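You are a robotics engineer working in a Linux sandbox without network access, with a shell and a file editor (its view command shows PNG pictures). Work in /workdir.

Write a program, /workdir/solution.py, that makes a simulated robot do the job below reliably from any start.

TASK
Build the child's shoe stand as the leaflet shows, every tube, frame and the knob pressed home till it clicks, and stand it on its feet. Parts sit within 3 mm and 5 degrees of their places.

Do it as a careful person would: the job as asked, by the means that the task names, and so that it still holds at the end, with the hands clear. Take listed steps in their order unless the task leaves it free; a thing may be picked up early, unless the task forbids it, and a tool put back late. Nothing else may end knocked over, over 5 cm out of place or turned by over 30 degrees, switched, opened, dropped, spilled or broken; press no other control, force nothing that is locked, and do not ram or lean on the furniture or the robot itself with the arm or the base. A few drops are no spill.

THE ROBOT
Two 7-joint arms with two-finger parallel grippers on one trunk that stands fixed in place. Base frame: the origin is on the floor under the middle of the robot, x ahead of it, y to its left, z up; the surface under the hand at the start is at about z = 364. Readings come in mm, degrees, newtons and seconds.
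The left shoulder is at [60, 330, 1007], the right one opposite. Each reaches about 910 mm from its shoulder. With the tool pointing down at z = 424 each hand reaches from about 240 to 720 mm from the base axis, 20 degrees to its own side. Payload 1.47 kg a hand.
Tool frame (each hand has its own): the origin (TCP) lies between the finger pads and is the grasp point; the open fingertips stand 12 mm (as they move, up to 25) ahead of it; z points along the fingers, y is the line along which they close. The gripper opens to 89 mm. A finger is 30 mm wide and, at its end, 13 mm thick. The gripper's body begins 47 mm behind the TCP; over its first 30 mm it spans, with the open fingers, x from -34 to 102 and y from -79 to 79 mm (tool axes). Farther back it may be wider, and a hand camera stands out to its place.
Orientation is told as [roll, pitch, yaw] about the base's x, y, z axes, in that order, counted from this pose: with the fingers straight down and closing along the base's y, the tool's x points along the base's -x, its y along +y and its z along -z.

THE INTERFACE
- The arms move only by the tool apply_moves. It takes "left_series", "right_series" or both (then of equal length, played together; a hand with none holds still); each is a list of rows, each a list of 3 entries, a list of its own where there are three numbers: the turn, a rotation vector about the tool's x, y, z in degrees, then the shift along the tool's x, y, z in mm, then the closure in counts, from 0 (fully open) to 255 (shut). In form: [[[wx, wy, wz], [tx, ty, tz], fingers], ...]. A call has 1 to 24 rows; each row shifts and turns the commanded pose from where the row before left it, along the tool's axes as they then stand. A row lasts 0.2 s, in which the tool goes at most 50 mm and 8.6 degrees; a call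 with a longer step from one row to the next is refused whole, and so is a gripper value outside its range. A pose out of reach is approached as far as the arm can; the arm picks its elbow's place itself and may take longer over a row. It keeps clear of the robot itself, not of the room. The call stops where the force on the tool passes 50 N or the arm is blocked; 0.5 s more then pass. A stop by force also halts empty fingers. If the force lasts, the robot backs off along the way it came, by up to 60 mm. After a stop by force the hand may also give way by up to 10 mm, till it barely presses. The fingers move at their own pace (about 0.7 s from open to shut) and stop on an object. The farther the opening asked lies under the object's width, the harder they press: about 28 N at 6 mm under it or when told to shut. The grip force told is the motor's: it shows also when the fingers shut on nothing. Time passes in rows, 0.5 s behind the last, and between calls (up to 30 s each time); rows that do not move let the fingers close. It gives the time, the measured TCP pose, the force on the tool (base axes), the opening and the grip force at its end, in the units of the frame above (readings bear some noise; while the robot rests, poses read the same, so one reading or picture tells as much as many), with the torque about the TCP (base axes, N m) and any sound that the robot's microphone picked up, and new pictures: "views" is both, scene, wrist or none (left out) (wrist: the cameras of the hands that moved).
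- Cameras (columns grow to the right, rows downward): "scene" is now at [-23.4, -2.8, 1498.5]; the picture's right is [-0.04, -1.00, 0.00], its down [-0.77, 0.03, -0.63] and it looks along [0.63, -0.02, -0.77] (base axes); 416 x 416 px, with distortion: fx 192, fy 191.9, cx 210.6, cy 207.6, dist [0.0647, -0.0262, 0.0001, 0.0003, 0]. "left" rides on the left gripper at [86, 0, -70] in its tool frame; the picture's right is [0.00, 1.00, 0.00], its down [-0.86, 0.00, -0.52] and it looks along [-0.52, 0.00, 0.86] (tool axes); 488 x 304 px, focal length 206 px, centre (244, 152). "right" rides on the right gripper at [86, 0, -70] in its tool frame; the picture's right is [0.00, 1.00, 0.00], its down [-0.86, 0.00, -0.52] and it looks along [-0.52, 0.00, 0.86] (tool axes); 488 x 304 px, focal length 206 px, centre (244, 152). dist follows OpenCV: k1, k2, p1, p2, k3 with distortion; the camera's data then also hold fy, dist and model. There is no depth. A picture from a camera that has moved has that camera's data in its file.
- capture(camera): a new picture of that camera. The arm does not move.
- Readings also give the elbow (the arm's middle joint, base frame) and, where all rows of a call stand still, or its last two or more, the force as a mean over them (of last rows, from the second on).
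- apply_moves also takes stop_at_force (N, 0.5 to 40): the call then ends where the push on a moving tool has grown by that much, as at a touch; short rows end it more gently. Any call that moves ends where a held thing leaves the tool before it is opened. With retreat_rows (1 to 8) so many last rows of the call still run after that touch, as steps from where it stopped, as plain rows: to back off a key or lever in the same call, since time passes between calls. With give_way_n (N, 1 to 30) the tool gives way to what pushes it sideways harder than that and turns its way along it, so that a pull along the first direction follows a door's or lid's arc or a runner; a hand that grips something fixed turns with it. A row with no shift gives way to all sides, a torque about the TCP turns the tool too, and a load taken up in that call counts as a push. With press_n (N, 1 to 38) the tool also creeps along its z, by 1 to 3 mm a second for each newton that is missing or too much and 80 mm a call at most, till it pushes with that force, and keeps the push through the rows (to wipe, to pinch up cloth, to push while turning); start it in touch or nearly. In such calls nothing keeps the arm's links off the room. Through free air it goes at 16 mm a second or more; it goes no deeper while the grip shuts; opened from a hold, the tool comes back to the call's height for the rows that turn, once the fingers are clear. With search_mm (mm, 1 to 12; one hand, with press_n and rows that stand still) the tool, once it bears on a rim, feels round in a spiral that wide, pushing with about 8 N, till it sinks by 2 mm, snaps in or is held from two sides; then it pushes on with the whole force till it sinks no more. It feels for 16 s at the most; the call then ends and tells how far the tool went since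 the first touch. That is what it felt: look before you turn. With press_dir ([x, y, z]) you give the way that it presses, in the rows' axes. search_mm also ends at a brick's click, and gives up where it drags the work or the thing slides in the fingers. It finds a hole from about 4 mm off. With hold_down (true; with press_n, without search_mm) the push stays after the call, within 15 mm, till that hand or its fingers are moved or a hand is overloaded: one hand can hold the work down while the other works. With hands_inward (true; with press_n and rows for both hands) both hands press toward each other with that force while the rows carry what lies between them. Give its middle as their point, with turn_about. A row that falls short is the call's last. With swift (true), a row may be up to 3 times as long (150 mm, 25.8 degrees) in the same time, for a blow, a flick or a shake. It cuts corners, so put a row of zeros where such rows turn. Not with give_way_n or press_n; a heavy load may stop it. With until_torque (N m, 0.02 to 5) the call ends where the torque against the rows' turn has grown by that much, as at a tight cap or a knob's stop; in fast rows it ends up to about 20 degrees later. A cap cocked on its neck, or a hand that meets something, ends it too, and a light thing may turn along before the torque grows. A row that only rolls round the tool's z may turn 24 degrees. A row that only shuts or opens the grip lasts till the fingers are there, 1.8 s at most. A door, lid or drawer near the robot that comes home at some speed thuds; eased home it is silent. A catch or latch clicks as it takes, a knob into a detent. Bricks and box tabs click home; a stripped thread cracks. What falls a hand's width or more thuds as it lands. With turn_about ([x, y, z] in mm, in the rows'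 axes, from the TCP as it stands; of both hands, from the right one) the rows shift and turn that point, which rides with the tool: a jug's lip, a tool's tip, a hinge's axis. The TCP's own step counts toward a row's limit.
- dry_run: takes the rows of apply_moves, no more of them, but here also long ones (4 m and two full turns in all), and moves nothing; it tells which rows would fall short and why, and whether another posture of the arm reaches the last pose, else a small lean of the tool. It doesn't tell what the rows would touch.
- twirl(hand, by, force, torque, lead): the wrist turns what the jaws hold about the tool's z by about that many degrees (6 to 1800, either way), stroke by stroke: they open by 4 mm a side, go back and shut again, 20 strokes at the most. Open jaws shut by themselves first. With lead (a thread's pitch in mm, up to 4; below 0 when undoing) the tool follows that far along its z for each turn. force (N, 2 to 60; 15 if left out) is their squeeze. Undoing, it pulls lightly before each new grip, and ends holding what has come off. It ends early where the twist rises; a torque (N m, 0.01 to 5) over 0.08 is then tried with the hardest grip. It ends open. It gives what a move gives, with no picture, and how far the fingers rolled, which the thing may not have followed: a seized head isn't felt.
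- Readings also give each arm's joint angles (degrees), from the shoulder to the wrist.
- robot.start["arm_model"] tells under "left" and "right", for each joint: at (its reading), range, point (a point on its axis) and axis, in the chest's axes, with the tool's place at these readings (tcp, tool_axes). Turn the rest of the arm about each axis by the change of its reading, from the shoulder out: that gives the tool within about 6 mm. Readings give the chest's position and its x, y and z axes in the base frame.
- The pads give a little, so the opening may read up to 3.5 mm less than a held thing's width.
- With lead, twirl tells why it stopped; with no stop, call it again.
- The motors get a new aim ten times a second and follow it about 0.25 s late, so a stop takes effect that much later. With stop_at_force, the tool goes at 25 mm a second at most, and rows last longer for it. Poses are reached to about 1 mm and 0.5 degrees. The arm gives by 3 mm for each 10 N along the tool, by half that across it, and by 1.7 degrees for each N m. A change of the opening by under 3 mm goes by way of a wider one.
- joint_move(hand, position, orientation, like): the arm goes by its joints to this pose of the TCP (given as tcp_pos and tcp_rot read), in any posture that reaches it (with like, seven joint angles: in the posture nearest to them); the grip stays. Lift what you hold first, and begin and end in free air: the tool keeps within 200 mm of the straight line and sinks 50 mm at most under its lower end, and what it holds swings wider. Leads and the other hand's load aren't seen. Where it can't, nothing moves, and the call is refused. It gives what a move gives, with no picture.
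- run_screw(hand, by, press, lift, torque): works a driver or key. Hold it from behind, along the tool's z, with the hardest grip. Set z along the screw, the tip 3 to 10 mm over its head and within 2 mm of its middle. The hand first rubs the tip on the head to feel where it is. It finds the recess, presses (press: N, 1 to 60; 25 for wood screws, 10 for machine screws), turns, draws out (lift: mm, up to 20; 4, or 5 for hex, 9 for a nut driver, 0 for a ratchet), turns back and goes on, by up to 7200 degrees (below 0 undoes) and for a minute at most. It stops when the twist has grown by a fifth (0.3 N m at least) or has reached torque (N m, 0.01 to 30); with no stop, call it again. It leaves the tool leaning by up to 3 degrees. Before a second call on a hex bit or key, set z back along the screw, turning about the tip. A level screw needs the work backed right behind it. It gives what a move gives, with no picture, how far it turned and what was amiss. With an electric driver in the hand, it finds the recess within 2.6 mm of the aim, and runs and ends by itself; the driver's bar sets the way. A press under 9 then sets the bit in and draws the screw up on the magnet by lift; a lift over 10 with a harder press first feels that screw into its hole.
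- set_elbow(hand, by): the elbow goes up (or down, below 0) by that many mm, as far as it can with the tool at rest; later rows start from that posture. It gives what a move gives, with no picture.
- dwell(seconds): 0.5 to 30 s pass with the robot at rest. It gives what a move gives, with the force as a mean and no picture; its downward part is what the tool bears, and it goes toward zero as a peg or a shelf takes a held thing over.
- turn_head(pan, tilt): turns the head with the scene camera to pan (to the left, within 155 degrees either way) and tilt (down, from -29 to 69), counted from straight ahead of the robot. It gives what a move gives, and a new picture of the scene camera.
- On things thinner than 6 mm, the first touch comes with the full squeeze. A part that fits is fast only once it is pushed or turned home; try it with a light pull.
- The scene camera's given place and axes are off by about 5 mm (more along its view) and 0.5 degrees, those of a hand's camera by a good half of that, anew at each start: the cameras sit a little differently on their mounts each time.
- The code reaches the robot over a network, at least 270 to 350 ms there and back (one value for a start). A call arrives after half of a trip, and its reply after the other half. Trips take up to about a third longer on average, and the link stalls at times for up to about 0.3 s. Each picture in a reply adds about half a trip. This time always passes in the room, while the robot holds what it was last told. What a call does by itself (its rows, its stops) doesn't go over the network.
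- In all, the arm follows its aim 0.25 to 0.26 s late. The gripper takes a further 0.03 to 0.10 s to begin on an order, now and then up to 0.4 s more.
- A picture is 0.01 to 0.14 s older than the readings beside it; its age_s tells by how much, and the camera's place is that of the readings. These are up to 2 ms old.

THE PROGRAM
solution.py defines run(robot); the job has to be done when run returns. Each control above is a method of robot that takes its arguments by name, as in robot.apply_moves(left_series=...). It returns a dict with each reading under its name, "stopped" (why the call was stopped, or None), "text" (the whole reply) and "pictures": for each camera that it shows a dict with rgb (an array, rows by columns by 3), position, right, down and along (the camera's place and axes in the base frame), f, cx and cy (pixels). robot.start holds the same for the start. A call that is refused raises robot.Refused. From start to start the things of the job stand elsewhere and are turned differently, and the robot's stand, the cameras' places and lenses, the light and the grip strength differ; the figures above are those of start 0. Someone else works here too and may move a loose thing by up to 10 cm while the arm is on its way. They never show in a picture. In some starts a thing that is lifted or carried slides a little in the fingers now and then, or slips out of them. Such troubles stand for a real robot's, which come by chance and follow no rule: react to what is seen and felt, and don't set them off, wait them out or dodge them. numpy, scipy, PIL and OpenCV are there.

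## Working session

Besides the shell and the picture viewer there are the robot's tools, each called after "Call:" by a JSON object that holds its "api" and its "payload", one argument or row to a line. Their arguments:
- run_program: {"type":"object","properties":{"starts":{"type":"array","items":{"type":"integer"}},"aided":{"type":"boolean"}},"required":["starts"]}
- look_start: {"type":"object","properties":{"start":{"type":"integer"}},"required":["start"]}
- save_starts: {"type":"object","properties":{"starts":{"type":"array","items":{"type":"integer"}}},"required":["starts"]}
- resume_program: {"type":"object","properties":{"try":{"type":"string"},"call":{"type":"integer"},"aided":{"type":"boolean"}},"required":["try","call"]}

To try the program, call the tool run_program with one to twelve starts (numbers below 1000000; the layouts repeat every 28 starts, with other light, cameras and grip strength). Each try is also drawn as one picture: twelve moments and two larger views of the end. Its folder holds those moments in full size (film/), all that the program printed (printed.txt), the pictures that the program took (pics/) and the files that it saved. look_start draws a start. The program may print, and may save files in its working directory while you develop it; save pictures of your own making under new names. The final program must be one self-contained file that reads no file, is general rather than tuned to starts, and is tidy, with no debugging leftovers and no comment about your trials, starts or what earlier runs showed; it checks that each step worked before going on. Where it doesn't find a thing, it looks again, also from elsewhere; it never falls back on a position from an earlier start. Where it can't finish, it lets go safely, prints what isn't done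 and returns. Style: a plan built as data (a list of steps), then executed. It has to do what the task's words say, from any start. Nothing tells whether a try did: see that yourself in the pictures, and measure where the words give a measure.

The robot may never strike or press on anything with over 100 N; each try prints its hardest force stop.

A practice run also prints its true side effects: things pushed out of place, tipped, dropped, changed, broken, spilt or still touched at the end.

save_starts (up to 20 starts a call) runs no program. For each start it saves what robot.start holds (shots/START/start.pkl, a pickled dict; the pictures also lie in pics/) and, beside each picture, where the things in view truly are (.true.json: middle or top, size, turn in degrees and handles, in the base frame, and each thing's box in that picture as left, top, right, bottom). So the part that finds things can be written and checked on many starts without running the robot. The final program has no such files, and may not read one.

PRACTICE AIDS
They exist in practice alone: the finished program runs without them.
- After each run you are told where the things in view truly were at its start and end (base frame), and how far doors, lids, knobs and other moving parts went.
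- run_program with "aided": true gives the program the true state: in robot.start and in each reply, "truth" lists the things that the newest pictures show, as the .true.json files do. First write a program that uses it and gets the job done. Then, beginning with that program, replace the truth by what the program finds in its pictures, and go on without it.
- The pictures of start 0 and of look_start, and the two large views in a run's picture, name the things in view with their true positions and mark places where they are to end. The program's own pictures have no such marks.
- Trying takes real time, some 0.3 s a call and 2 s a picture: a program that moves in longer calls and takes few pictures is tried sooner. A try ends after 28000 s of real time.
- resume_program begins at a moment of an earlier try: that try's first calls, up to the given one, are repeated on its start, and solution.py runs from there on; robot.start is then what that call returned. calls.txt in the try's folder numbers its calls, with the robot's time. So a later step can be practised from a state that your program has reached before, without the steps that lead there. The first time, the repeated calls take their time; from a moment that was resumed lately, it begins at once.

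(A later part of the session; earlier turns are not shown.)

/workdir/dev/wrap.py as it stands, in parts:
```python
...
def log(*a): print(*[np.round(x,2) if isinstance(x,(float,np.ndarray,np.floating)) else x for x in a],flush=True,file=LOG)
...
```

```bash
cd /workdir; cat > dev/story.sh <<'EOF'
for r in "$@"; do echo "--- $r"; sed -n '/^== 2 /,$p' $r/log.txt | awk '/^==/{buf=""; on=0; hdr=$0} /DROP|LEAN|TROUBLE/{if(!on){print hdr; on=1}} on' | grep -v "   see \|recover \|heard: snap\|^==.*end" | grep -v "${X:-slanted None\|find .* None}" | cut -c1-${W:-150}; done
EOF
bash dev/story.sh runs/020_start5003[01] runs/020_start5002[0-4]
```

```text
--- runs/020_start50030
== 2 press a lower shelf tube into the blue frame call 99 t 251.2 376
LEAN 3
  press 10 [ 0.97 -1.12  0.43] [-0.6  0.4  0.1] 12.8 1
== 3 press the other lower shelf tube into the blue frame call 115 t 281.0 425
LEAN 5
  press 10 [-0.37  0.52  0.45] [0.  0.1 1.2] 12.9 1
== 4 press an upper shelf tube into the blue frame call 131 t 310.1 472
LEAN 6.5
  press 10 [-0.34  0.61  1.75] [-0.2 -0.8  1.5] 13.1 0
  press 20 [ 2.56 -3.69  0.05] [-0.2  0.7  1.2] 13.1 0
  regrip 0.2
TROUBLE 148 a shelf tube slipped from the fingers
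  took shelf 0.0 [-1.08 -0.52 -1.98 -0.1   0.1   0.22]
  took shelf 12.9 [ 0.94  0.97 -1.23 -0.01 -0.1  -0.2 ]
  press 10 [ 1.63  1.05 -1.82] [-1.  -0.5  2.1] 12.3 1
== 5 press the other upper shelf tube into the blue frame call 178 t 392.9 598
LEAN 8
  press 10 [ 0.87 -1.25 -0.27] [ 0.  -0.7  0.4] 13.0 0
  press 20 [ 2.27 -2.75 -1.37] [-1.   0.7  0.9] 13.0 0
  regrip 12.2
   # 200 STOP stopped in row 8 (left hand): the held thing left the tool; the commanded pose is now the measured one
  press 20 [ -0.93   0.05 -23.37] [0.  0.9 1.1] 0.0 1
== 6 press a handrail tube into the blue frame call 202 t 435.6 664
LEAN 5
  press 10 [2.04 0.58 0.08] [-0.2 -0.2  1.5] 18.1 0
  press 20 [ 3.74 -1.22 -0.82] [-1.1  1.   1.5] 18.1 0
  regrip 17.6
  press 20 [ 0.84 -1.62 -1.62] [ 0.2 -0.7  0.3] 17.5 1
end 225 727
--- runs/020_start50031
== 2 press a lower shelf tube into the blue frame call 48 t 98.6 172
LEAN -4
  press 10 [ 1.07 -0.39 -0.24] [ 0.4 -1.3  1. ] 12.6 1
== 3 press the other lower shelf tube into the blue frame call 65 t 129.0 226
LEAN -5.5
  press 10 [0.75 0.2  0.04] [ 0.1 -0.4  1.8] 12.6 1
== 4 press an upper shelf tube into the blue frame call 83 t 156.8 272
LEAN -7
  press 10 [1.03 0.03 1.16] [ 0.3 -0.5  2.3] 12.8 0
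  press 20 [ 3.73 -3.67  0.46] [-0.3  0.6  2.1] 12.8 1
== 5 press the other upper shelf tube into the blue frame call 101 t 186.5 321
LEAN 4.5
  press 10 [-0.52 -0.21  0.58] [-0.1 -0.6  1.5] 13.1 1
== 6 press a handrail tube into the blue frame call 119 t 214.7 374
LEAN -7
  press 10 [ 0.66 -1.29  1.08] [ 1.2 -0.3  1.2] 18.1 0
  press 20 [ 3.46 -3.99  0.08] [ 0.  -0.8  1.7] 18.1 1
end 135 423
--- runs/020_start50020
== 3 press the other lower shelf tube into the blue frame call 60 t 136.2 219
DROP shelf call 71 row 11 of 18
TROUBLE 72 a shelf tube slipped from the fingers
  took shelf 0.0 [0.49 0.45 1.63 0.06 0.   0.08]
  took shelf 0.0 [ 0.4  -2.2  -1.93  0.23 -0.   -0.05]
  unwind left [-131.2, -40.7, 146.7, 79.5, 14.7, 42.5, 17.5] clock: 190.8
left_tcp_pos: [726.7, 52.5, 936.9]
left_tcp_rot: [-0.2, 25.0, 179.8]
left_force: [0.4, -0.5, -0.1]
left_ft_torque: [-0.01, 0.0, -0.02]
left_opening: 60.6
left_gripper_force: 0.0
left_joint angles: [-131.2, -40.7, 146.7, 79.5, 14.7, 42.5, 17.5]
left_elbow: [229.5, 179.4, 1199.8]
right_tc
     slanted (159, 0.8238341968911918, array([ 712.03262412,   53.9832778 ,  749.57468656,  -20.78355164,   83.32745385, -173.75127442]))
  find shelf [699.45 150.22 742.5 ] (array([ 712.03262412,   53.9832778 ,  749.57468656,  -20.78355164,   83.32745385, -173.75127442]), 159, 0.8238341
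  pickup left [654.54  24.49 771.14 180.     0.    27.16] [ -74.56   -0.      6.35   -0.    -83.76 -180.  ] False
  unwind left [0.8, 60.9, -27.6, 56.3, -102.9, -79.3, 70.3] taken
  took shelf 12.5 [-0.76 -0.31  0.72 -0.1  -0.3  -0.24]
     slanted (225, 0.896414342629482, array([790.10040168, 460.03208473, 746.876071  , 103.24622269,  86.87483786, -19.91697195]))
  find shelf [752.94 400.78 746.5 ] (array([790.10338795, 460.03665794, 746.5       , 123.14418817,  90.        ,   0.        ]), 225, 0.8964143426294
  pickup left [754.56 405.61 766.5  180.     0.    56.86] [-75.  -0.  20. 180. -90.   0.] True
  unwind left [-42.3, 80.0, 36.0, 25.9, -154.1, -72.7, 86.9] taken
  took shelf 12.7 [ 0.12 -0.39 -0.02 -0.3  -0.2   0.06]
  find blue [646.78   2.31 740.  ] (array([646.97805687,   1.93308174, 740.00000369,   0.00000093,   0.00000363, 179.87156294]), 254, 0.78881987577639
   # 145 STOP stopped in row 7 (left hand): the arm was blocked (hand on something outside); the commanded pose is now the measured one
  press 10 [ 1.54  4.59 17.74] [-0.8  1.4 -0.3] 12.7 0
   # 146 STOP stopped in row 3 (left hand): the arm was blocked (hand on something outside); the commanded pose is now the measured one
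  search [ 3.04  6.29 21.44] [-0.7  0.2 -0.1] 0 he arm was blocked (hand on something outside); the commanded pose is now the measured one
  find blue [646.98   1.93 740.  ] (array([646.81376851,   1.99972125, 740.00000434,   0.00000113,   0.00000414, 179.84599198]), 245, 0.76802507836990
   # 159 STOP stopped in row 5 (left hand): the arm was blocked (hand on something outside); the commanded pose is now the measured one
  press 10 [ 2.51  0.65 21.74] [ 0.4  0.8 -0.7] 12.7 0
   # 160 STOP stopped in row 3 (left hand): the arm was blocked (hand on something outside); the commanded pose is now the measured one
  search [ 4.01  2.55 24.94] [-0.1  1.   0.2] 0 he arm was blocked (hand on something outside); the commanded pose is now the measured one
  find blue [646.81   2.   740.  ] (array([646.92386039,   1.91705246, 740.00000601,   0.00000148,   0.0000058 , 179.9379502 ]), 245, 0.76802507836990
   # 172 STOP stopped in row 1 (left hand): the arm was blocked (hand on something outside); the commanded pose is now the measured one
TROUBLE 172 the left arm did not get there (stopped in row 1 (left hand): the arm was blocked (hand on something outside); the commanded pose is now t
  find blue [646.92   1.92 740.  ] (array([646.9037556 ,   2.12648461, 740.00000587,   0.0000022 ,   0.0000059 , 179.8426151 ]), 239, 0.75394321766561
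   # 185 STOP stopped in row 2 (left hand): the arm was blocked (hand on something outside); the commanded pose is now the measured one
TROUBLE 185 the left arm did not get there (stopped in row 2 (left hand): the arm was blocked (hand on something outside); the commanded pose is now t
  find blue [646.9    2.13 740.  ] (array([647.01634134,   1.9445722 , 740.00000354,   0.00000117,   0.00000358, 179.82282243]), 241, 0.76265822784810
   # 198 STOP stopped in row 2 (left hand): the arm was blocked (hand on something outside); the commanded pose is now the measured one
TROUBLE 198 the left arm did not get there (stopped in row 2 (left hand): the arm was blocked (hand on something outside); the commanded pose is now t
  find blue [647.02   1.94 740.  ] (array([646.76413137,   1.91839944, 740.00000465,   0.00000065,   0.00000358, 179.77955916]), 246, 0.78095238095238
   # 210 STOP stopped in row 2 (left hand): the arm was blocked (hand on something outside); the commanded pose is now the measured one
TROUBLE 210 the left arm did not get there (stopped in row 2 (left hand): the arm was blocked (hand on something outside); the commanded pose is now t
   # 213 STOP stopped in row 5 (left hand): the arm was blocked (hand on something outside); the commanded pose is now the measured one
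GAVE UP the left arm did not get there (stopped in row 2 (left hand): the arm was blocked (hand on something outside); the commanded pose is now the m
== 5 press the other upper shelf tube into the blue frame call 230 t 464.4 786
DROP shelf call 238 row 11 of 18
TROUBLE 239 a shelf tube slipped from the fingers
  took shelf 0.0 [-1.67  1.74 -0.75  0.13  0.1   0.15]
  took shelf 0.2 [ 2.13  0.39  0.47  0.11 -0.   -0.01]
  unwind left [8.2, 14.5, 34.7, 129.9, -87.1, 63.8, 135.8] taken
     slanted (96, 0.676056338028169, array([ 585.06885159,  115.24040375,  776.05381652, -109.32028837,   80.12054406,  166.52829174]))
  unwind left [46.6, 8.4, -4.8, 135.6, -82.2, 56.9, 138.0] taken
     slanted (104, 0.7222222222222222, array([ 584.22097303,  114.59989512,  775.10327185, -140.85338506,   84.43065434,  133.94593234]))
  unwind left [158.4, -16.7, -130.2, 125.1, -44.6, 11.9, 34.2] taken
     slanted (189, 0.6872727272727273, array([583.45916264, 115.3481439 , 766.41495157, 108.60147226,  64.71074693,  21.85337626]))
  find shelf [612.   6. 740.] (array([583.45916264, 115.3481439 , 766.41495157, 108.60147226,  64.71074693,  21.85337626]), 189, 0.6872727272727273)
  pickup left [584.74 100.54 778.87 180.     0.   -85.07] [-14.86  -0.    12.46   0.   -82.17 180.  ] False
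  took shelf 12.7 [-1.81  2.13 -0.11  0.2  -0.3   0.13]
  unwind left [-144.8, -79.1, 104.1, 29.6, -107.8, -92.4, 101.3] left hand would fall short: row 1, 2, 3, 4 (row 1: joint 6 at its end (1 is at the sh
   # 304 ['heard: thud']
  unwind left [-171.0, -73.6, 98.0, 59.8, -95.8, -89.4, 85.7] clock: 621.5
left_tcp_pos: [621.6, 465.4, 872.1]
left_tcp_rot: [-3.1, 12.1, 135.1]
left_force: [0.0, -0.2, -0.2]
left_ft_torque: [0.0, 0.0, -0.01]
left_opening: 27.6
left_gripper_force: 0.1
left_joint angles: [-171.0, -73.6, 98.0, 59.8, -95.8, -89.4, 85.7]
left_elbow: [349.6, 337.3, 1082.4]
right_tc
  unwind left [25.2, 14.6, -7.6, 126.5, -81.6, 54.6, 133.6] taken
     slanted (91, 0.4504950495049505, array([476.17017229, 536.45392875, 790.64510402, 105.1232484 ,  86.6313611 , 105.62819009]))
  unwind left [40.5, 8.5, -20.0, 136.2, -80.4, 55.3, 137.7] taken
     slanted (83, 0.46368715083798884, array([ 562.30216574,  402.83866791,  740.56789236,  -47.97851083,   87.69007823, -135.10431419]))
  unwind left [4.3, 24.6, -51.9, 124.2, 82.5, 81.9, -139.7] taken
     slanted (109, 0.5265700483091788, array([729.77154824, 560.59496614, 738.84294146,  98.17513333,  86.73576478,  98.59240618]))
  unwind left [-84.3, -15.3, 124.0, 135.3, -73.9, 47.0, 134.8] taken
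     slanted (78, 0.4727272727272727, array([513.5701263 , 208.03120188, 774.57065352,  91.53693209,  23.69494567,   0.28089125]))
  unwind left [14.7, 20.7, -39.0, 123.8, 79.2, 76.8, -138.7] taken
  unwind left [7.0, 30.2, 55.4, 121.3, -97.0, 75.4, 132.6] taken
     slanted (67, 0.47183098591549294, array([501.80734902, 142.69839807, 727.97961649, -87.85779937,  -3.50914107, 179.70033147]))
  unwind left [175.4, -55.4, -135.0, 68.1, -53.4, 38.0, 26.3] taken
  unwind right [-7.9, 13.9, 53.3, 135.5, -88.3, 67.2, 139.0] taken
     slanted (134, 0.35638297872340424, array([ 535.31954918, -151.31927964,  847.70142432,  106.81178252,   63.99375264,   14.62946511]))
  unwind right [174.2, -36.4, -162.2, 90.3, -23.7, 20.7, 15.9] taken
     slanted (60, 0.30456852791878175, array([942.60357319, -82.4486572 , 771.66820441,  57.58634678,   8.86047616, -36.14970505]))
  unwind right [-100.6, -14.9, 120.5, 136.9, -74.4, 46.8, 135.8] taken
  unwind right [4.1, 23.8, -50.5, 124.6, 81.9, 81.2, -140.1] taken
     slanted (61, 0.28773584905660377, array([ 738.91643219, -485.20917019,  808.39739396, -169.39195872,   83.52532154,   15.81782718]))
TROUBLE 411 a shelf tube was not found
GAVE UP a shelf tube was not found
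--- runs/020_start50021
== 2 press a lower shelf tube into the blue frame call 49 t 107.8 180
DROP shelf call 58 row 4 of 14
TROUBLE 59 a shelf tube slipped from the fingers
  took shelf 0.0 [ 0.04 -1.11  2.06 -0.01  0.    0.02]
  took shelf 0.1 [ 1.17  0.51  1.01  0.02 -0.3  -0.25]
  unwind left [22.5, 25.1, 26.3, 115.2, -90.0, 63.4, 131.0] taken
     slanted (195, 0.7014388489208633, array([700.60364329, 148.27399023, 759.74001086,  89.93700031,  12.53185067,   4.8543066 ]))
  find shelf [682.57  79.96 742.5 ] (array([700.60364329, 148.27399023, 759.74001086,  89.93700031,  12.53185067,   4.8543066 ]), 195, 0.7014388489208
  pickup left [703.57 113.4  774.28 180.     0.    94.87] [-105.     -0.     14.39    0.    -89.94  180.  ] True
  took shelf 12.7 [-0.79 -1.13  0.36 -0.1   0.2  -0.13]
  unwind left [165.2, -82.9, -88.4, 59.9, -84.9, 95.1, 140.4] left hand would fall short: row 2, 3 (row 2: joint 1, 5 at its end (1 is at the shoulder
  find blue [646.43   2.52 740.  ] (array([647.20093669,   3.96861171, 740.00000748,   0.00000265,   0.00000495, 179.65601451]), 272, 0.77272727272727
   # 112 STOP stopped in row 5 (left hand): the arm was blocked (forearm on something outside); the commanded pose is now the measured one
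  press 10 [-5.91 -1.1  31.3 ] [-0.8  0.  -0.5] 12.7 0
   # 113 STOP stopped in row 3 (left hand): the arm was blocked (forearm on something outside); the commanded pose is now the measured one
  search [-11.91  -0.8   31.1 ] [-0.6  0.1 -0.4] 0 arm was blocked (forearm on something outside); the commanded pose is now the measured one
  find blue [647.2    3.97 740.  ] (array([647.03744646,   3.93636514, 740.00000559,   0.00000199,   0.00000574, 179.67353125]), 272, 0.78386167146974
   # 126 STOP stopped in row 7 (left hand): the arm was blocked (forearm on something outside); the commanded pose is now the measured one
  press 10 [-6.16 -2.1  25.52] [-0.1  0.8 -1. ] 12.7 0
   # 127 STOP stopped in row 3 (left hand): the arm was blocked (forearm on something outside); the commanded pose is now the measured one
  search [-14.16  -3.    22.62] [0.3 0.4 0. ] 0 arm was blocked (forearm on something outside); the commanded pose is now the measured one
  find blue [647.04   3.94 740.  ] (array([646.76244232,   3.74930223, 740.00000562,   0.00000308,   0.00000559, 179.61480943]), 266, 0.77551020408163
   # 139 STOP stopped in row 6 (left hand): the arm was blocked (forearm on something outside); the commanded pose is now the measured one
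  press 10 [-4.39 -0.74 27.46] [-0.4  0.6 -0.3] 12.7 0
   # 140 STOP stopped in row 3 (left hand): the arm was blocked (forearm on something outside); the commanded pose is now the measured one
  search [-10.59  -0.54  26.66] [ 0.1 -0.2  0.1] 0 arm was blocked (forearm on something outside); the commanded pose is now the measured one
  find blue [646.76   3.75 740.  ] (array([646.72245024,   4.00463591, 740.0000045 ,   0.00000124,   0.00000401, 179.61333192]), 283, 0.80626780626780
   # 153 STOP stopped in row 5 (left hand): the arm was blocked (forearm on something outside); the commanded pose is now the measured one
  press 10 [ 1.17 -0.77 24.75] [ 0.4 -0.4 -0.4] 12.7 0
   # 154 STOP stopped in row 3 (left hand): the arm was blocked (forearm on something outside); the commanded pose is now the measured one
  search [ 1.97 -1.67 27.95] [-0.8  0.7  0.6] 0 arm was blocked (forearm on something outside); the commanded pose is now the measured one
TROUBLE 155 a shelf tube did not click home
  find blue [646.72   4.   740.  ] (array([646.83814324,   3.86843497, 740.00000552,   0.00000316,   0.00000601, 179.65190411]), 282, 0.78770949720670
   # 169 STOP stopped in row 8 (left hand): the arm was blocked (forearm on something outside); the commanded pose is now the measured one
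  press 10 [-7.25 -0.99 23.84] [0.7 0.5 0. ] 12.7 0
   # 170 STOP stopped in row 3 (left hand): the arm was blocked (forearm on something outside); the commanded pose is now the measured one
  search [-14.55  -1.19  20.94] [ 0.1 -0.1 -1. ] 0 arm was blocked (forearm on something outside); the commanded pose is now the measured one
  find blue [646.84   3.87 740.  ] (array([646.81075562,   3.66648279, 740.00000616,   0.00000246,   0.00000597, 179.61436128]), 280, 0.79545454545454
< truncated lines 187-266 >
...d (101, 0.4675925925925926, array([736.03410394, 234.94120952, 745.94393498,  82.40100442,  87.26368814,  -7.61941218]))
  unwind left [-71.2, -20.1, 110.1, 136.6, -69.2, 41.2, 132.5] taken
     slanted (244, 0.9207547169811321, array([736.43962391, 319.88091618, 746.99155325, -91.23864252,  76.59984153, 178.81220447]))
  find shelf [612. 212. 740.] (array([736.43962365, 319.88179458, 746.5       ,  89.98286467,  90.        ,   0.        ]), 244, 0.9207547169811321)
TROUBLE 478 a shelf tube lies where no hand can take it
     slanted (143, 0.8614457831325302, array([ 750.98001113,  366.29092795,  755.49660442, -102.89856367,   87.11258958,  167.36503109]))
  find shelf [828. 212. 740.] (array([ 750.98001113,  366.29092795,  755.49660442, -102.89856367,   87.11258958,  167.36503109]), 143, 0.8614457831325
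  pickup left [751.3  291.3  769.15 180.     0.   -89.75] [-75.     0.    13.66   0.   -89.36 180.  ] False
TROUBLE 501 something was in the way of the left hand
GAVE UP something was in the way of the left hand
== 6 press a handrail tube into the blue frame call 521 t 962.3 1715
DROP handrail call 530 row 2 of 13
TROUBLE 531 a handrail tube slipped from the fingers
  took handrail 0.1 [ 2.01 -0.63 -1.66 -0.17 -0.2  -0.07]
  took handrail 0.0 [-1.6  -0.41 -1.92 -0.32  0.2   0.04]
     slanted (254, 0.9039145907473309, array([622.301395  , 287.39955551, 772.90774384, -88.5941575 ,  68.22307975, 162.30904524]))
  find handrail [595.02 199.26 742.5 ] (array([622.301395  , 287.39955551, 772.90774384, -88.5941575 ,  68.22307975, 162.30904524]), 254, 0.9039145907
  pickup left [581.57 169.09 791.59 180.   -15.    71.  ] [-18.87  -0.    12.97   0.   -74.48 180.  ] False
  unwind left [-170.7, -53.0, 134.1, 104.1, -87.9, -94.9, 32.9] taken
  took handrail 17.8 [-0.21  0.64  1.65 -0.    0.    0.  ]
  unwind left [-42.4, 20.8, 60.1, 130.3, -91.9, 72.6, 135.6] taken
  unwind left [-2.2, 27.4, -49.3, 118.7, 84.5, 81.7, -136.1] taken
  unwind left [-23.8, 10.9, 46.8, 136.3, -86.4, 65.2, 139.0] taken
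     slanted (201, 0.8701298701298701, array([700.24237036, 496.10953672, 746.17765492,  89.37818777, -34.71638454, -78.80944623]))
  find handrail [612. 418. 740.] (array([700.24510589, 496.11006035, 749.        , 169.16358677,  90.        ,   0.        ]), 201, 0.8701298701298701
  pickup left [665.87 489.53 766.5  180.     0.    10.84] [-105.     0.    17.5  180.   -90.     0. ] True
  took handrail 18.0 [-0.47 -0.31  0.16 -0.2   0.1  -0.06]
  press 10 [-0.34 -2.09 -0.58] [ 0.2 -0.7  0.7] 18.0 1
end 607 1954
--- runs/020_start50022
== 3 press the other lower shelf tube into the blue frame call 60 t 136.9 215
DROP shelf call 70 row 10 of 17
TROUBLE 71 a shelf tube slipped from the fingers
  took shelf 0.0 [0.15 0.31 0.19 0.07 0.   0.07]
  took shelf 0.0 [-0.83  0.31 -0.31 -0.39 -0.   -0.02]
  unwind left [29.5, 21.4, 12.0, 117.6, -85.7, 58.1, 131.2] taken
     slanted (179, 0.7276422764227642, array([728.59152745, 133.65919085, 775.66148088, 160.81302638,  76.30614967,  96.49050601]))
  find shelf [695.93 147.31 742.5 ] (array([728.59152745, 133.65919085, 775.66148088, 160.81302638,  76.30614967,  96.49050601]), 179, 0.7276422764227
  pickup left [743.59 103.17 785.38 180.   -15.   -63.8 ] [-35.34  -0.     0.6    0.   -62.08 180.  ] False
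  took shelf 12.6 [ 0.41  0.03 -0.87 -0.15  0.1  -0.2 ]
     slanted (228, 0.946058091286307, array([650.71654705, 122.55064003, 746.80505314,  96.55473093,  88.37392192,  92.73455133]))
  find shelf [721.26 118.56 746.5 ] (array([650.71618062, 122.55066448, 746.5       ,   3.81756298,  90.        ,   0.        ]), 228, 0.9460580912863
  pickup left [725.55 117.56 766.5  180.     0.    -3.82] [-75.   0.  20. 180. -90.   0.] True
  took shelf 12.7 [-0.32 -0.96 -0.03  0.1  -0.3   0.08]
  unwind left [174.7, -68.7, -123.8, 50.7, -51.7, 80.5, 31.6] left hand would fall short: row 2, 3 (row 2: joint 5 at its end (1 is at the shoulder); 
  find blue [648.46   2.91 740.  ] (array([ 648.3960609 ,    2.68087375,  740.0000046 ,    0.00000197,    0.00000557, -179.83464686]), 239, 0.75394321
   # 141 STOP stopped in row 2 (left hand): the arm was blocked (forearm on something outside); the commanded pose is now the measured one
TROUBLE 141 the left arm did not get there (stopped in row 2 (left hand): the arm was blocked (forearm on something outside); the commanded pose is no
  find blue [648.4    2.68 740.  ] (array([ 648.4651423 ,    2.61028923,  740.00000633,    0.00000182,    0.0000052 , -179.83467119]), 239, 0.75632911
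   # 153 STOP stopped in row 2 (left hand): the arm was blocked (forearm on something outside); the commanded pose is now the measured one
TROUBLE 153 the left arm did not get there (stopped in row 2 (left hand): the arm was blocked (forearm on something outside); the commanded pose is no
  find blue [648.47   2.61 740.  ] (array([ 648.5923854 ,    2.48348233,  740.00000589,    0.00000118,    0.00000592, -179.80786603]), 239, 0.75157232
   # 166 STOP stopped in row 1 (left hand): the arm was blocked (hand on something outside); the commanded pose is now the measured one
TROUBLE 166 the left arm did not get there (stopped in row 1 (left hand): the arm was blocked (hand on something outside); the commanded pose is now t
  find blue [648.59   2.48 740.  ] (array([ 648.6615996 ,    2.52572957,  740.00000532,    0.00000106,    0.00000446, -179.83192247]), 245, 0.75851393
   # 179 STOP stopped in row 2 (left hand): the arm was blocked (hand on something outside); the commanded pose is now the measured one
TROUBLE 179 the left arm did not get there (stopped in row 2 (left hand): the arm was blocked (hand on something outside); the commanded pose is now t
   # 182 STOP stopped in row 5 (left hand): the arm was blocked (hand on something outside); the commanded pose is now the measured one
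GAVE UP the left arm did not get there (stopped in row 2 (left hand): the arm was blocked (hand on something outside); the commanded pose is now the m
== 5 press the other upper shelf tube into the blue frame call 201 t 397.0 673
DROP shelf call 209 row 4 of 14
TROUBLE 210 a shelf tube slipped from the fingers
  took shelf 0.2 [-1.04  0.15  0.42  0.17  0.2  -0.15]
  took shelf 0.1 [ 0.3  -0.48  1.57  0.2   0.3   0.01]
  unwind left [-18.3, 26.0, 65.3, 130.1, -94.8, 77.1, 135.9] taken
     slanted (177, 0.7405857740585774, array([ 598.64210599,  212.88745997,  788.85131962, -130.35633962,   60.58228839,  163.92378964]))
  find shelf [637.85 195.45 742.5 ] (array([ 598.64210599,  212.88745997,  788.85131962, -130.35633962,   60.58228839,  163.92378964]), 177, 0.7405857
  pickup left [ 623.46  146.26  779.5  -180.      0.    -69.57] [-71.11   0.    -9.35   0.   -71.45 180.  ] False
  took shelf 12.9 [ 0.32  0.15 -0.12  0.3  -0.1   0.13]
     slanted (179, 0.9226804123711341, array([692.2674036 , 504.2695423 , 745.8869067 ,  87.27282779,  80.5909935 ,  17.75031835]))
  find shelf [722.81 440.48 746.5 ] (array([692.26666402, 504.27152664, 746.5       ,  69.55914524,  90.        ,   0.        ]), 179, 0.9226804123711
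  pickup left [732.43 396.51 766.5  180.     0.   -69.56] [-115.   -0.   20.  180.  -90.    0.] True
  unwind left [-28.1, 65.4, -28.0, 59.3, -92.2, -84.5, 60.0] taken
  took shelf 12.8 [-0.35  0.48  0.85 -0.2   0.    0.14]
  find blue [648.63   2.82 740.  ] (array([ 649.12319784,    2.11529902,  740.00000422,    0.00000135,    0.00000243, -179.76745867]), 187, 0.68)
  press 10 [ 0.16 -0.75 10.65] [-0.2  0.3  1.1] 12.8 0
   # 278 STOP stopped in row 3 (left hand): it sank and bears again, or is held from two sides; the commanded pose is now the measured one
  search [ 0.36  2.95 -1.75] [ 0.2 -1.   0.4] 1 ank and bears again, or is held from two sides; the commanded pose is now the measured one
--- runs/020_start50023
== 2 press a lower shelf tube into the blue frame call 47 t 107.8 164
DROP shelf call 56 row 4 of 15
TROUBLE 57 a shelf tube slipped from the fingers
  took shelf 0.0 [ 0.14 -1.94 -1.26  0.07  0.1   0.29]
  took shelf 0.1 [ 0.97  0.21  0.22  0.23 -0.1  -0.07]
     slanted (184, 0.6943396226415094, array([680.1118505 , 127.64699988, 770.33952334, 117.6366355 ,  67.89105909,  36.90977536]))
  find shelf [690.29  77.48 742.5 ] (array([680.1118505 , 127.64699988, 770.33952334, 117.6366355 ,  67.89105909,  36.90977536]), 184, 0.6943396226415
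  pickup left [ 684.82  103.49  780.47 -180.      0.    -78.97] [-24.62  -0.    10.14   0.   -79.95 180.  ] False
  unwind left [-16.6, 70.9, 47.5, 38.5, -175.1, -66.3, 99.7] taken
  took shelf 12.8 [-1.44 -1.15  0.86  0.1  -0.3  -0.07]
     slanted (218, 0.9159663865546218, array([741.20743287, 267.14636082, 745.19330018,  79.21043811,  87.10190065,   0.82667997]))
  find shelf [749.11 196.83 746.5 ] (array([741.20680224, 267.14943228, 746.5       ,  78.39723428,  90.        ,   0.        ]), 218, 0.9159663865546
  pickup left [ 744.22  252.46  766.5  -180.      0.    101.6 ] [-125.    0.   20.  180.  -90.    0.] True
  took shelf 13.0 [ 0.52 -1.85  1.58  0.    0.   -0.1 ]
  find blue [642.52   6.17 740.  ] (array([644.09627238,   5.75097872, 740.00000663,   0.00000201,   0.00000565, 179.75077511]), 247, 0.71594202898550
  press 10 [ 1.12 -0.09  0.7 ] [-0.1 -0.1  0.3] 13.0 1
== 4 press an upper shelf tube into the blue frame call 147 t 311.7 476
DROP shelf call 158 row 10 of 17
TROUBLE 159 a shelf tube slipped from the fingers
  took shelf 0.1 [ 0.38 -0.53  0.03 -0.07 -0.2   0.15]
  took shelf 0.1 [ 1.75  0.17  0.45 -0.13  0.2  -0.14]
  unwind left [35.6, 13.1, 12.6, 128.8, -84.1, 58.9, 135.2] taken
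     slanted (224, 0.8818897637795275, array([ 634.32015622,   72.59493199,  746.55742857, -150.998879  ,   89.36510033,  139.3284116 ]))
  find shelf [627.18 125.06 742.5 ] (array([634.31901431,  72.59801471, 746.5       ,  69.67420108,  90.        ,   0.        ]), 224, 0.8818897637795
  pickup left [660.37   2.27 766.5  180.     0.   -69.67] [-75.   0.  20. 180. -90.   0.] True
  unwind left [105.8, -69.3, -96.2, 120.1, -32.5, 37.5, -57.5] left hand would fall short: row 2, 3 (row 2: joint 1 at its end (1 is at the shoulder);
  took shelf 12.9 [ 0.19  2.02 -0.43  0.    0.1   0.23]
  find blue [642.35   5.47 740.  ] (array([642.94968292,   4.2297495 , 740.00000085,  -0.00000006,   0.00000118, 179.96031066]), 217, 0.80073800738007
  press 10 [0.32 0.2  0.21] [-0.2  0.2  0.5] 12.9 1
== 6 press a handrail tube into the blue frame call 232 t 476.9 728
DROP handrail call 243 row 10 of 17
   # 243 ['heard: thud']
TROUBLE 244 a handrail tube slipped from the fingers
  took handrail 0.0 [ 0.51 -0.29 -1.16 -0.12  0.    0.26]
  took handrail 0.0 [ 2.04  1.94 -2.2   0.08  0.1  -0.16]
  unwind left [-15.9, 9.5, 64.4, 139.9, -85.0, 66.3, 138.9] taken
     slanted (115, 0.45634920634920634, array([ 535.06026563,  355.28567589,  766.08899158,  -90.29239874,   -2.32269137, -171.80973479]))
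  unwind left [35.9, 7.1, 6.7, 136.3, -82.1, 58.1, 136.9] taken
     slanted (124, 0.5688073394495413, array([709.88196547,  94.67799487, 747.18978131,  89.87817496, -32.57820954, -89.80055455]))
     slanted (88, 0.4656084656084656, array([ 732.37107755, -101.98926666,  749.31431445,  -89.10155448,   58.00146148, -174.77199773]))
  unwind left [152.7, -65.3, -133.2, 69.6, -157.3, -55.8, 77.5] taken
  park trouble the left arm did not get there (out of reach) [142.0, -3.3, -160.9, 92.0, -176.5, -63.2, 173.8]
     slanted (129, 0.45263157894736844, array([670.41966195, 381.69032953, 766.65015751,  88.6988337 ,   0.1105858 ,   7.62903439]))
  unwind left [-154.5, -94.9, 82.7, 129.8, 138.1, 144.9, -120.7] taken
     slanted (89, 0.5741935483870968, array([677.28648221, 325.99818268, 758.57111549,  60.43396927,  88.13330748, -21.41053236]))
     slanted (21, 0.8076923076923077, array([715.82048271, 108.76290435, 697.83094816,  87.37491145,  50.37345804,  -2.0626903 ]))
     slanted (109, 0.40977443609022557, array([933.57234837, 455.07195457, 751.35438111, -77.59362585,  83.45083468, 104.91699607]))
  unwind right [-20.3, 20.9, 67.7, 134.9, -91.5, 75.0, 138.3] taken
     slanted (109, 0.5240384615384616, array([757.30853563, -84.96659313, 747.64577642, 122.98392157,  89.67737774, -56.49353848]))
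  unwind right [174.9, -33.9, -163.9, 94.0, -22.1, 19.2, 15.2] taken
     slanted (128, 0.4444444444444444, array([ 902.92719994, -232.90640464,  756.71032755,   87.11036969,   79.16872712,  -87.73454524]))
  unwind right [-114.8, -9.7, 136.0, 137.5, -78.1, 51.8, 137.4] taken
     slanted (109, 0.44672131147540983, array([ 796.98031233, -550.34002952,  747.35303958, -114.20998673,   85.76937886,   67.15521809]))
  unwind right [5.9, 23.9, -52.7, 125.6, 82.4, 81.6, -140.7] taken
     slanted (91, 0.558282208588957, array([ 707.56830168, -248.37988564,  772.5369849 , -130.27439289,   84.17548344,  137.64390014]))
TROUBLE 369 a handrail tube was not found
GAVE UP a handrail tube was not found
end 371 1154
--- runs/020_start50024
== 3 press the other lower shelf tube into the blue frame call 62 t 134.3 196
DROP shelf call 71 row 11 of 18
TROUBLE 72 a shelf tube slipped from the fingers
  took shelf 0.2 [-1.56  0.27 -0.19 -0.1  -0.5  -0.  ]
  took shelf 0.0 [ 1.86 -0.22  0.37  0.15  0.    0.33]
  unwind left [-123.2, -46.0, 134.0, 77.8, 28.9, 45.2, 9.6] clock: 187.7
left_tcp_pos: [727.4, 45.6, 935.7]
left_tcp_rot: [-0.2, 25.0, 178.7]
left_force: [0.9, -0.3, -0.7]
left_ft_torque: [0.02, 0.02, 0.0]
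left_opening: 60.1
left_gripper_force: 0.1
left_joint angles: [-123.2, -46.0, 134.0, 77.8, 28.9, 45.2, 9.6]
left_elbow: [220.0, 153.9, 1184.6]
right_tcp_p
     slanted (188, 0.7966101694915254, array([741.95102631, 108.76520126, 768.71493949, 122.81248618,  70.99936338,  65.50582195]))
  find shelf [689.85 138.34 742.5 ] (array([741.95102631, 108.76520126, 768.71493949, 122.81248618,  70.99936338,  65.50582195]), 188, 0.7966101694915
  pickup left [777.23  56.73 775.96 180.   -30.   -55.86] [-58.07   0.   -25.15   0.   -49.84 180.  ] False
  unwind left [-21.2, 58.2, 23.6, 57.5, -146.4, -62.0, 83.6] taken
  took shelf 12.6 [-0.35 -0.69 -1.09 -0.22  0.   -0.31]
     slanted (221, 0.9324894514767933, array([ 836.36455794,  208.08068334,  746.3342933 ,  -23.22609586,   89.04254347, -169.40751098]))
  find shelf [783.   163.87 746.5 ] (array([836.37141471, 208.08527726, 746.5       , 146.17851568,  90.        ,   0.        ]), 221, 0.9324894514767
  pickup left [ 732.52  138.51  766.5  -180.      0.   -146.18] [-125.   -0.   20.  180.  -90.    0.] True
  took shelf 12.7 [ 0.3   0.07  1.28  0.    0.2  -0.18]
  find blue [647.16  -0.37 740.  ] (array([647.32724629,  -0.58219213, 740.00000545,   0.00000201,   0.00000564, 179.20075601]), 255, 0.80696202531645
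  press 10 [ 0.79  0.01 -2.11] [ 0.3 -0.2 -0.1] 12.7 1
== 5 press the other upper shelf tube into the blue frame call 158 t 331.6 506
DROP shelf call 165 row 1 of 8
TROUBLE 166 a shelf tube slipped from the fingers
  took shelf 12.7 [ 0.32 -0.13  1.24  0.2  -0.2   0.  ]
  press 10 [ 2.02 -0.29 -0.87] [-0.1  0.3  0.3] 12.7 1
```

```bash
cd /workdir; wc -l src/*.py; cat src/a_core.py src/b_parts.py
```

```text
  125 src/a_core.py
   78 src/b_parts.py
  255 src/c_vision.py
  251 src/d_plan.py
  160 src/e_arm.py
  251 src/f_bench.py
  645 src/g_job.py
 1765 total
"""Builds the child's shoe stand and stands it on its feet.

The stand is built lying down, apex toward the robot, between the two parts boards:
blue frame, five tubes, white frame, five tubes, red frame, knob. It is then raised
by its handrail. Lengths are in mm, angles in degrees, poses are 4 x 4 matrices.
"""
import contextlib
import itertools

import cv2
import numpy as np
from scipy.spatial.transform import Rotation


class Trouble(Exception):
    """A step did not work."""


class NoHold(Trouble):
    """A hand did not get what it reached for."""


class Missing(Trouble):
    """A thing is nowhere to be seen."""


# ------------------------------------------------------------------ geometry

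def rigid(rotation=None, place=(0, 0, 0)):
    pose = np.eye(4)
    if rotation is not None:
        pose[:3, :3] = rotation
    pose[:3, 3] = place
    return pose


def turn(vector):
    return Rotation.from_rotvec(np.asarray(vector, float), degrees=True).as_matrix()


def turn_of(rotation):
    return Rotation.from_matrix(rotation[:3, :3]).as_rotvec(degrees=True)


def flat(x, y, z, yaw):
    return rigid(turn([0, 0, yaw]), [x, y, z])


def shifted(pose, x=0.0, y=0.0, z=0.0):
    return rigid(None, [x, y, z]) @ pose


def inv(pose):
    return rigid(pose[:3, :3].T, -pose[:3, :3].T @ pose[:3, 3])


def apply(pose, points):
    return np.asarray(points, float) @ pose[:3, :3].T + pose[:3, 3]


def norm(vector):
    return float(np.linalg.norm(vector))


def unit(vectors):
    return vectors / np.maximum(np.linalg.norm(vectors, axis=-1, keepdims=True), 1e-9)


def across(vectors, axes):
    """The parts of the vectors that are square to the axes."""
    return vectors - (vectors * axes).sum(-1, keepdims=True) * axes


def wrap(angle):
    return (angle + 180) % 360 - 180


def heading(vector):
    return float(np.degrees(np.arctan2(vector[1], vector[0])))


def yaw_of(pose):
    return wrap(heading(pose[:3, 1]) - 90)


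def lean_of(pose):
    return float(np.degrees(np.arccos(np.clip(pose[2, 2], -1, 1))))


def gap(a, b):
    """Distance and angle between two poses."""
    return norm(a[:3, 3] - b[:3, 3]), norm(turn_of(inv(a) @ b))


def blend(a, b, share):
    return rigid(a[:3, :3] @ turn(share * turn_of(inv(a) @ b)),
                 a[:3, 3] + share * (b[:3, 3] - a[:3, 3]))


def between(poses, step, angle):
    """The way through the poses in short steps, without the first pose."""
    way = []
    for a, b in zip(poses, poses[1:]):
        distance, turned = gap(a, b)
        count = max(1, int(np.ceil(max(distance / step, turned / angle))))
        way += [blend(a, b, (i + 1) / count) for i in range(count)]
    return way


def tool_at(place, azimuth, tilt):
    """Fingers tilted from straight down toward the azimuth, the camera on top."""
    a, t = np.radians([azimuth, tilt])
    x = np.array([np.cos(t) * np.cos(a), np.cos(t) * np.sin(a), np.sin(t)])
    z = np.array([np.sin(t) * np.cos(a), np.sin(t) * np.sin(a), -np.cos(t)])
    return rigid(np.array([x, np.cross(z, x), z]).T, place)


TOOL_ZERO = np.diag([-1.0, 1.0, -1.0])
MOUNT = rigid(np.array([[0, 1, 0], [-0.855, 0, -0.5186], [-0.5186, 0, 0.855]]).T, [86, 0, -70])


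def tool_looking(target, distance, azimuth, tilt):
    """The tool pose whose camera has the target in the middle of its picture."""
    tool = tool_at([0, 0, 0], azimuth, tilt)
    return shifted(tool, *(np.asarray(target, float) - apply(tool @ MOUNT, [0, 0, distance])))


# ------------------------------------------------------------------ the parts
# A frame's own axes: x from the feet to the apex, z up from its underside.
# A tube's own axes: z along it from its lower end.

NAMES = {"blue": "the blue frame", "white": "the white frame", "red": "the red frame", "knob": "the knob",
         "left": "the left board", "right": "the right board", "shelf": "a shelf tube", "handrail": "a handrail tube"}
TABLE_GUESS = 740.0
SOCKETS = np.array([[-80, 48], [-80, -48], [35, 48], [35, -48], [110, 0]], float)
APEX = 4
FOOT, KNEE, RAIL, BAR = -125.0, 70.0, 78.0, 11.6
TUBE_LENGTH, SOCKET_DEPTH = 140.0, 12.0
TUBE_WIDTH = {"shelf": 13.0, "handrail": 18.0}
BAR_HEIGHT = {"blue": 13.0, "white": 13.0, "red": 17.5}
BOSS_HEIGHT = {"blue": 20.0, "white": 30.0, "red": 18.0}
LEVEL = {"blue": 0.0, "white": 136.0, "red": 282.0, "knob": 300.0}
BOARD_HEIGHT, HOLE_PITCH, HOLE_ROW, HOLE_FLOOR = 27.0, 47.0, 30.0, 5.0
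KNOB_HEIGHT, KNOB_WIDTH = 30.0, 27.5
STAND_LENGTH = 300.0
BARS = [((FOOT, s * RAIL), (KNEE + 2, s * RAIL)) for s in (1, -1)] \
    + [((KNEE, s * RAIL), (110, 0)) for s in (1, -1)] \
    + [((u, -RAIL), (u, RAIL)) for u in (-80, 35)]


def bar(a, b, width, low, high):
    a, b = np.array(a, float), np.array(b, float)
    side = np.array([a[1] - b[1], b[0] - a[0]]) * width / 2 / norm(b - a)
    return np.array([[*q, z] for z in (low, high) for q in (a + side, b + side, b - side, a - side)])


def drum(middle, radius, low, high, corners=24):
    angles = np.arange(corners) * 2 * np.pi / corners
    return np.array([[middle[0] + radius * np.cos(a), middle[1] + radius * np.sin(a), z]
                     for z in (low, high) for a in angles])


class Shape:
    """Convex pieces: those whose outline is traced, and those that only hide edges."""

    def __init__(self, colour, traced, hiding=(), top=0.0, lying=np.eye(4)):
        self.colour, self.traced, self.hiding, self.top = colour, list(traced), list(hiding), top
        self.pieces = self.traced + self.hiding
        self.lying = lying      # its own axes as it lies on the origin


def frame_shape(colour):
    high, boss = BAR_HEIGHT[colour], BOSS_HEIGHT[colour]
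    radii = [12.0] * 4 + [14.5]
    if colour == "white":       # only its top faces stand out from the table
        return Shape(colour, [bar(a, b, BAR, high, high) for a, b in BARS]
                     + [drum(s, r, boss - 0.5, boss - 0.5) for s, r in zip(SOCKETS, radii)],
                     [drum(s, r - 0.6, 0, boss - 1) for s, r in zip(SOCKETS, radii)], high)
    peg = [drum(SOCKETS[APEX], 4.5, boss, boss + 11)] if colour == "red" else []
    return Shape(colour, [bar(a, b, BAR, 0.5, high) for a, b in BARS]
                 + [drum(s, r, 0.5, boss - 0.5) for s, r in zip(SOCKETS, radii)], peg, high)


SHAPES = {colour: frame_shape(colour) for colour in BAR_HEIGHT}
SHAPES["board"] = Shape("wood", [bar((-119.8, 0), (119.8, 0), 119.6, 0.5, BOARD_HEIGHT - 0.5)],
                        top=BOARD_HEIGHT)
SHAPES["knob"] = Shape("pale", [drum((0, 0), 13.6, KNOB_HEIGHT - 0.4, KNOB_HEIGHT - 0.4, 36)], top=KNOB_HEIGHT)
SHAPES.update({name: Shape(colour, [drum((0, 0), TUBE_WIDTH[name] * share, 0, TUBE_LENGTH, 16)], top=TUBE_WIDTH[name] / 2,
                           lying=rigid(turn([0, 90, 0]), [-TUBE_LENGTH / 2, 0, TUBE_WIDTH[name] / 2]))
               for name, colour, share in (("shelf", "bright", 0.42), ("handrail", "dark", 0.5))})


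def finger_pieces(opening):
    """The fingers and their links in the tool frame, with some margin."""
    pieces = []
    for side in (1, -1):
        inner = max(opening / 2 - 2, 0)
        tip = 26 - 11 * (opening / 89) ** 2
        for boxes in ([(17, inner, inner + 13, tip), (18, inner, inner + 22, -20)],
                      [(20, inner, inner + 27, -17), (22, inner * 0.6, inner * 0.6 + 62, -52)]):
            pieces.append(np.array([[x, side * y, z] for half, near, far, z in boxes
                                    for x in (half, -half) for y in (near, far)]))
    return pieces
```

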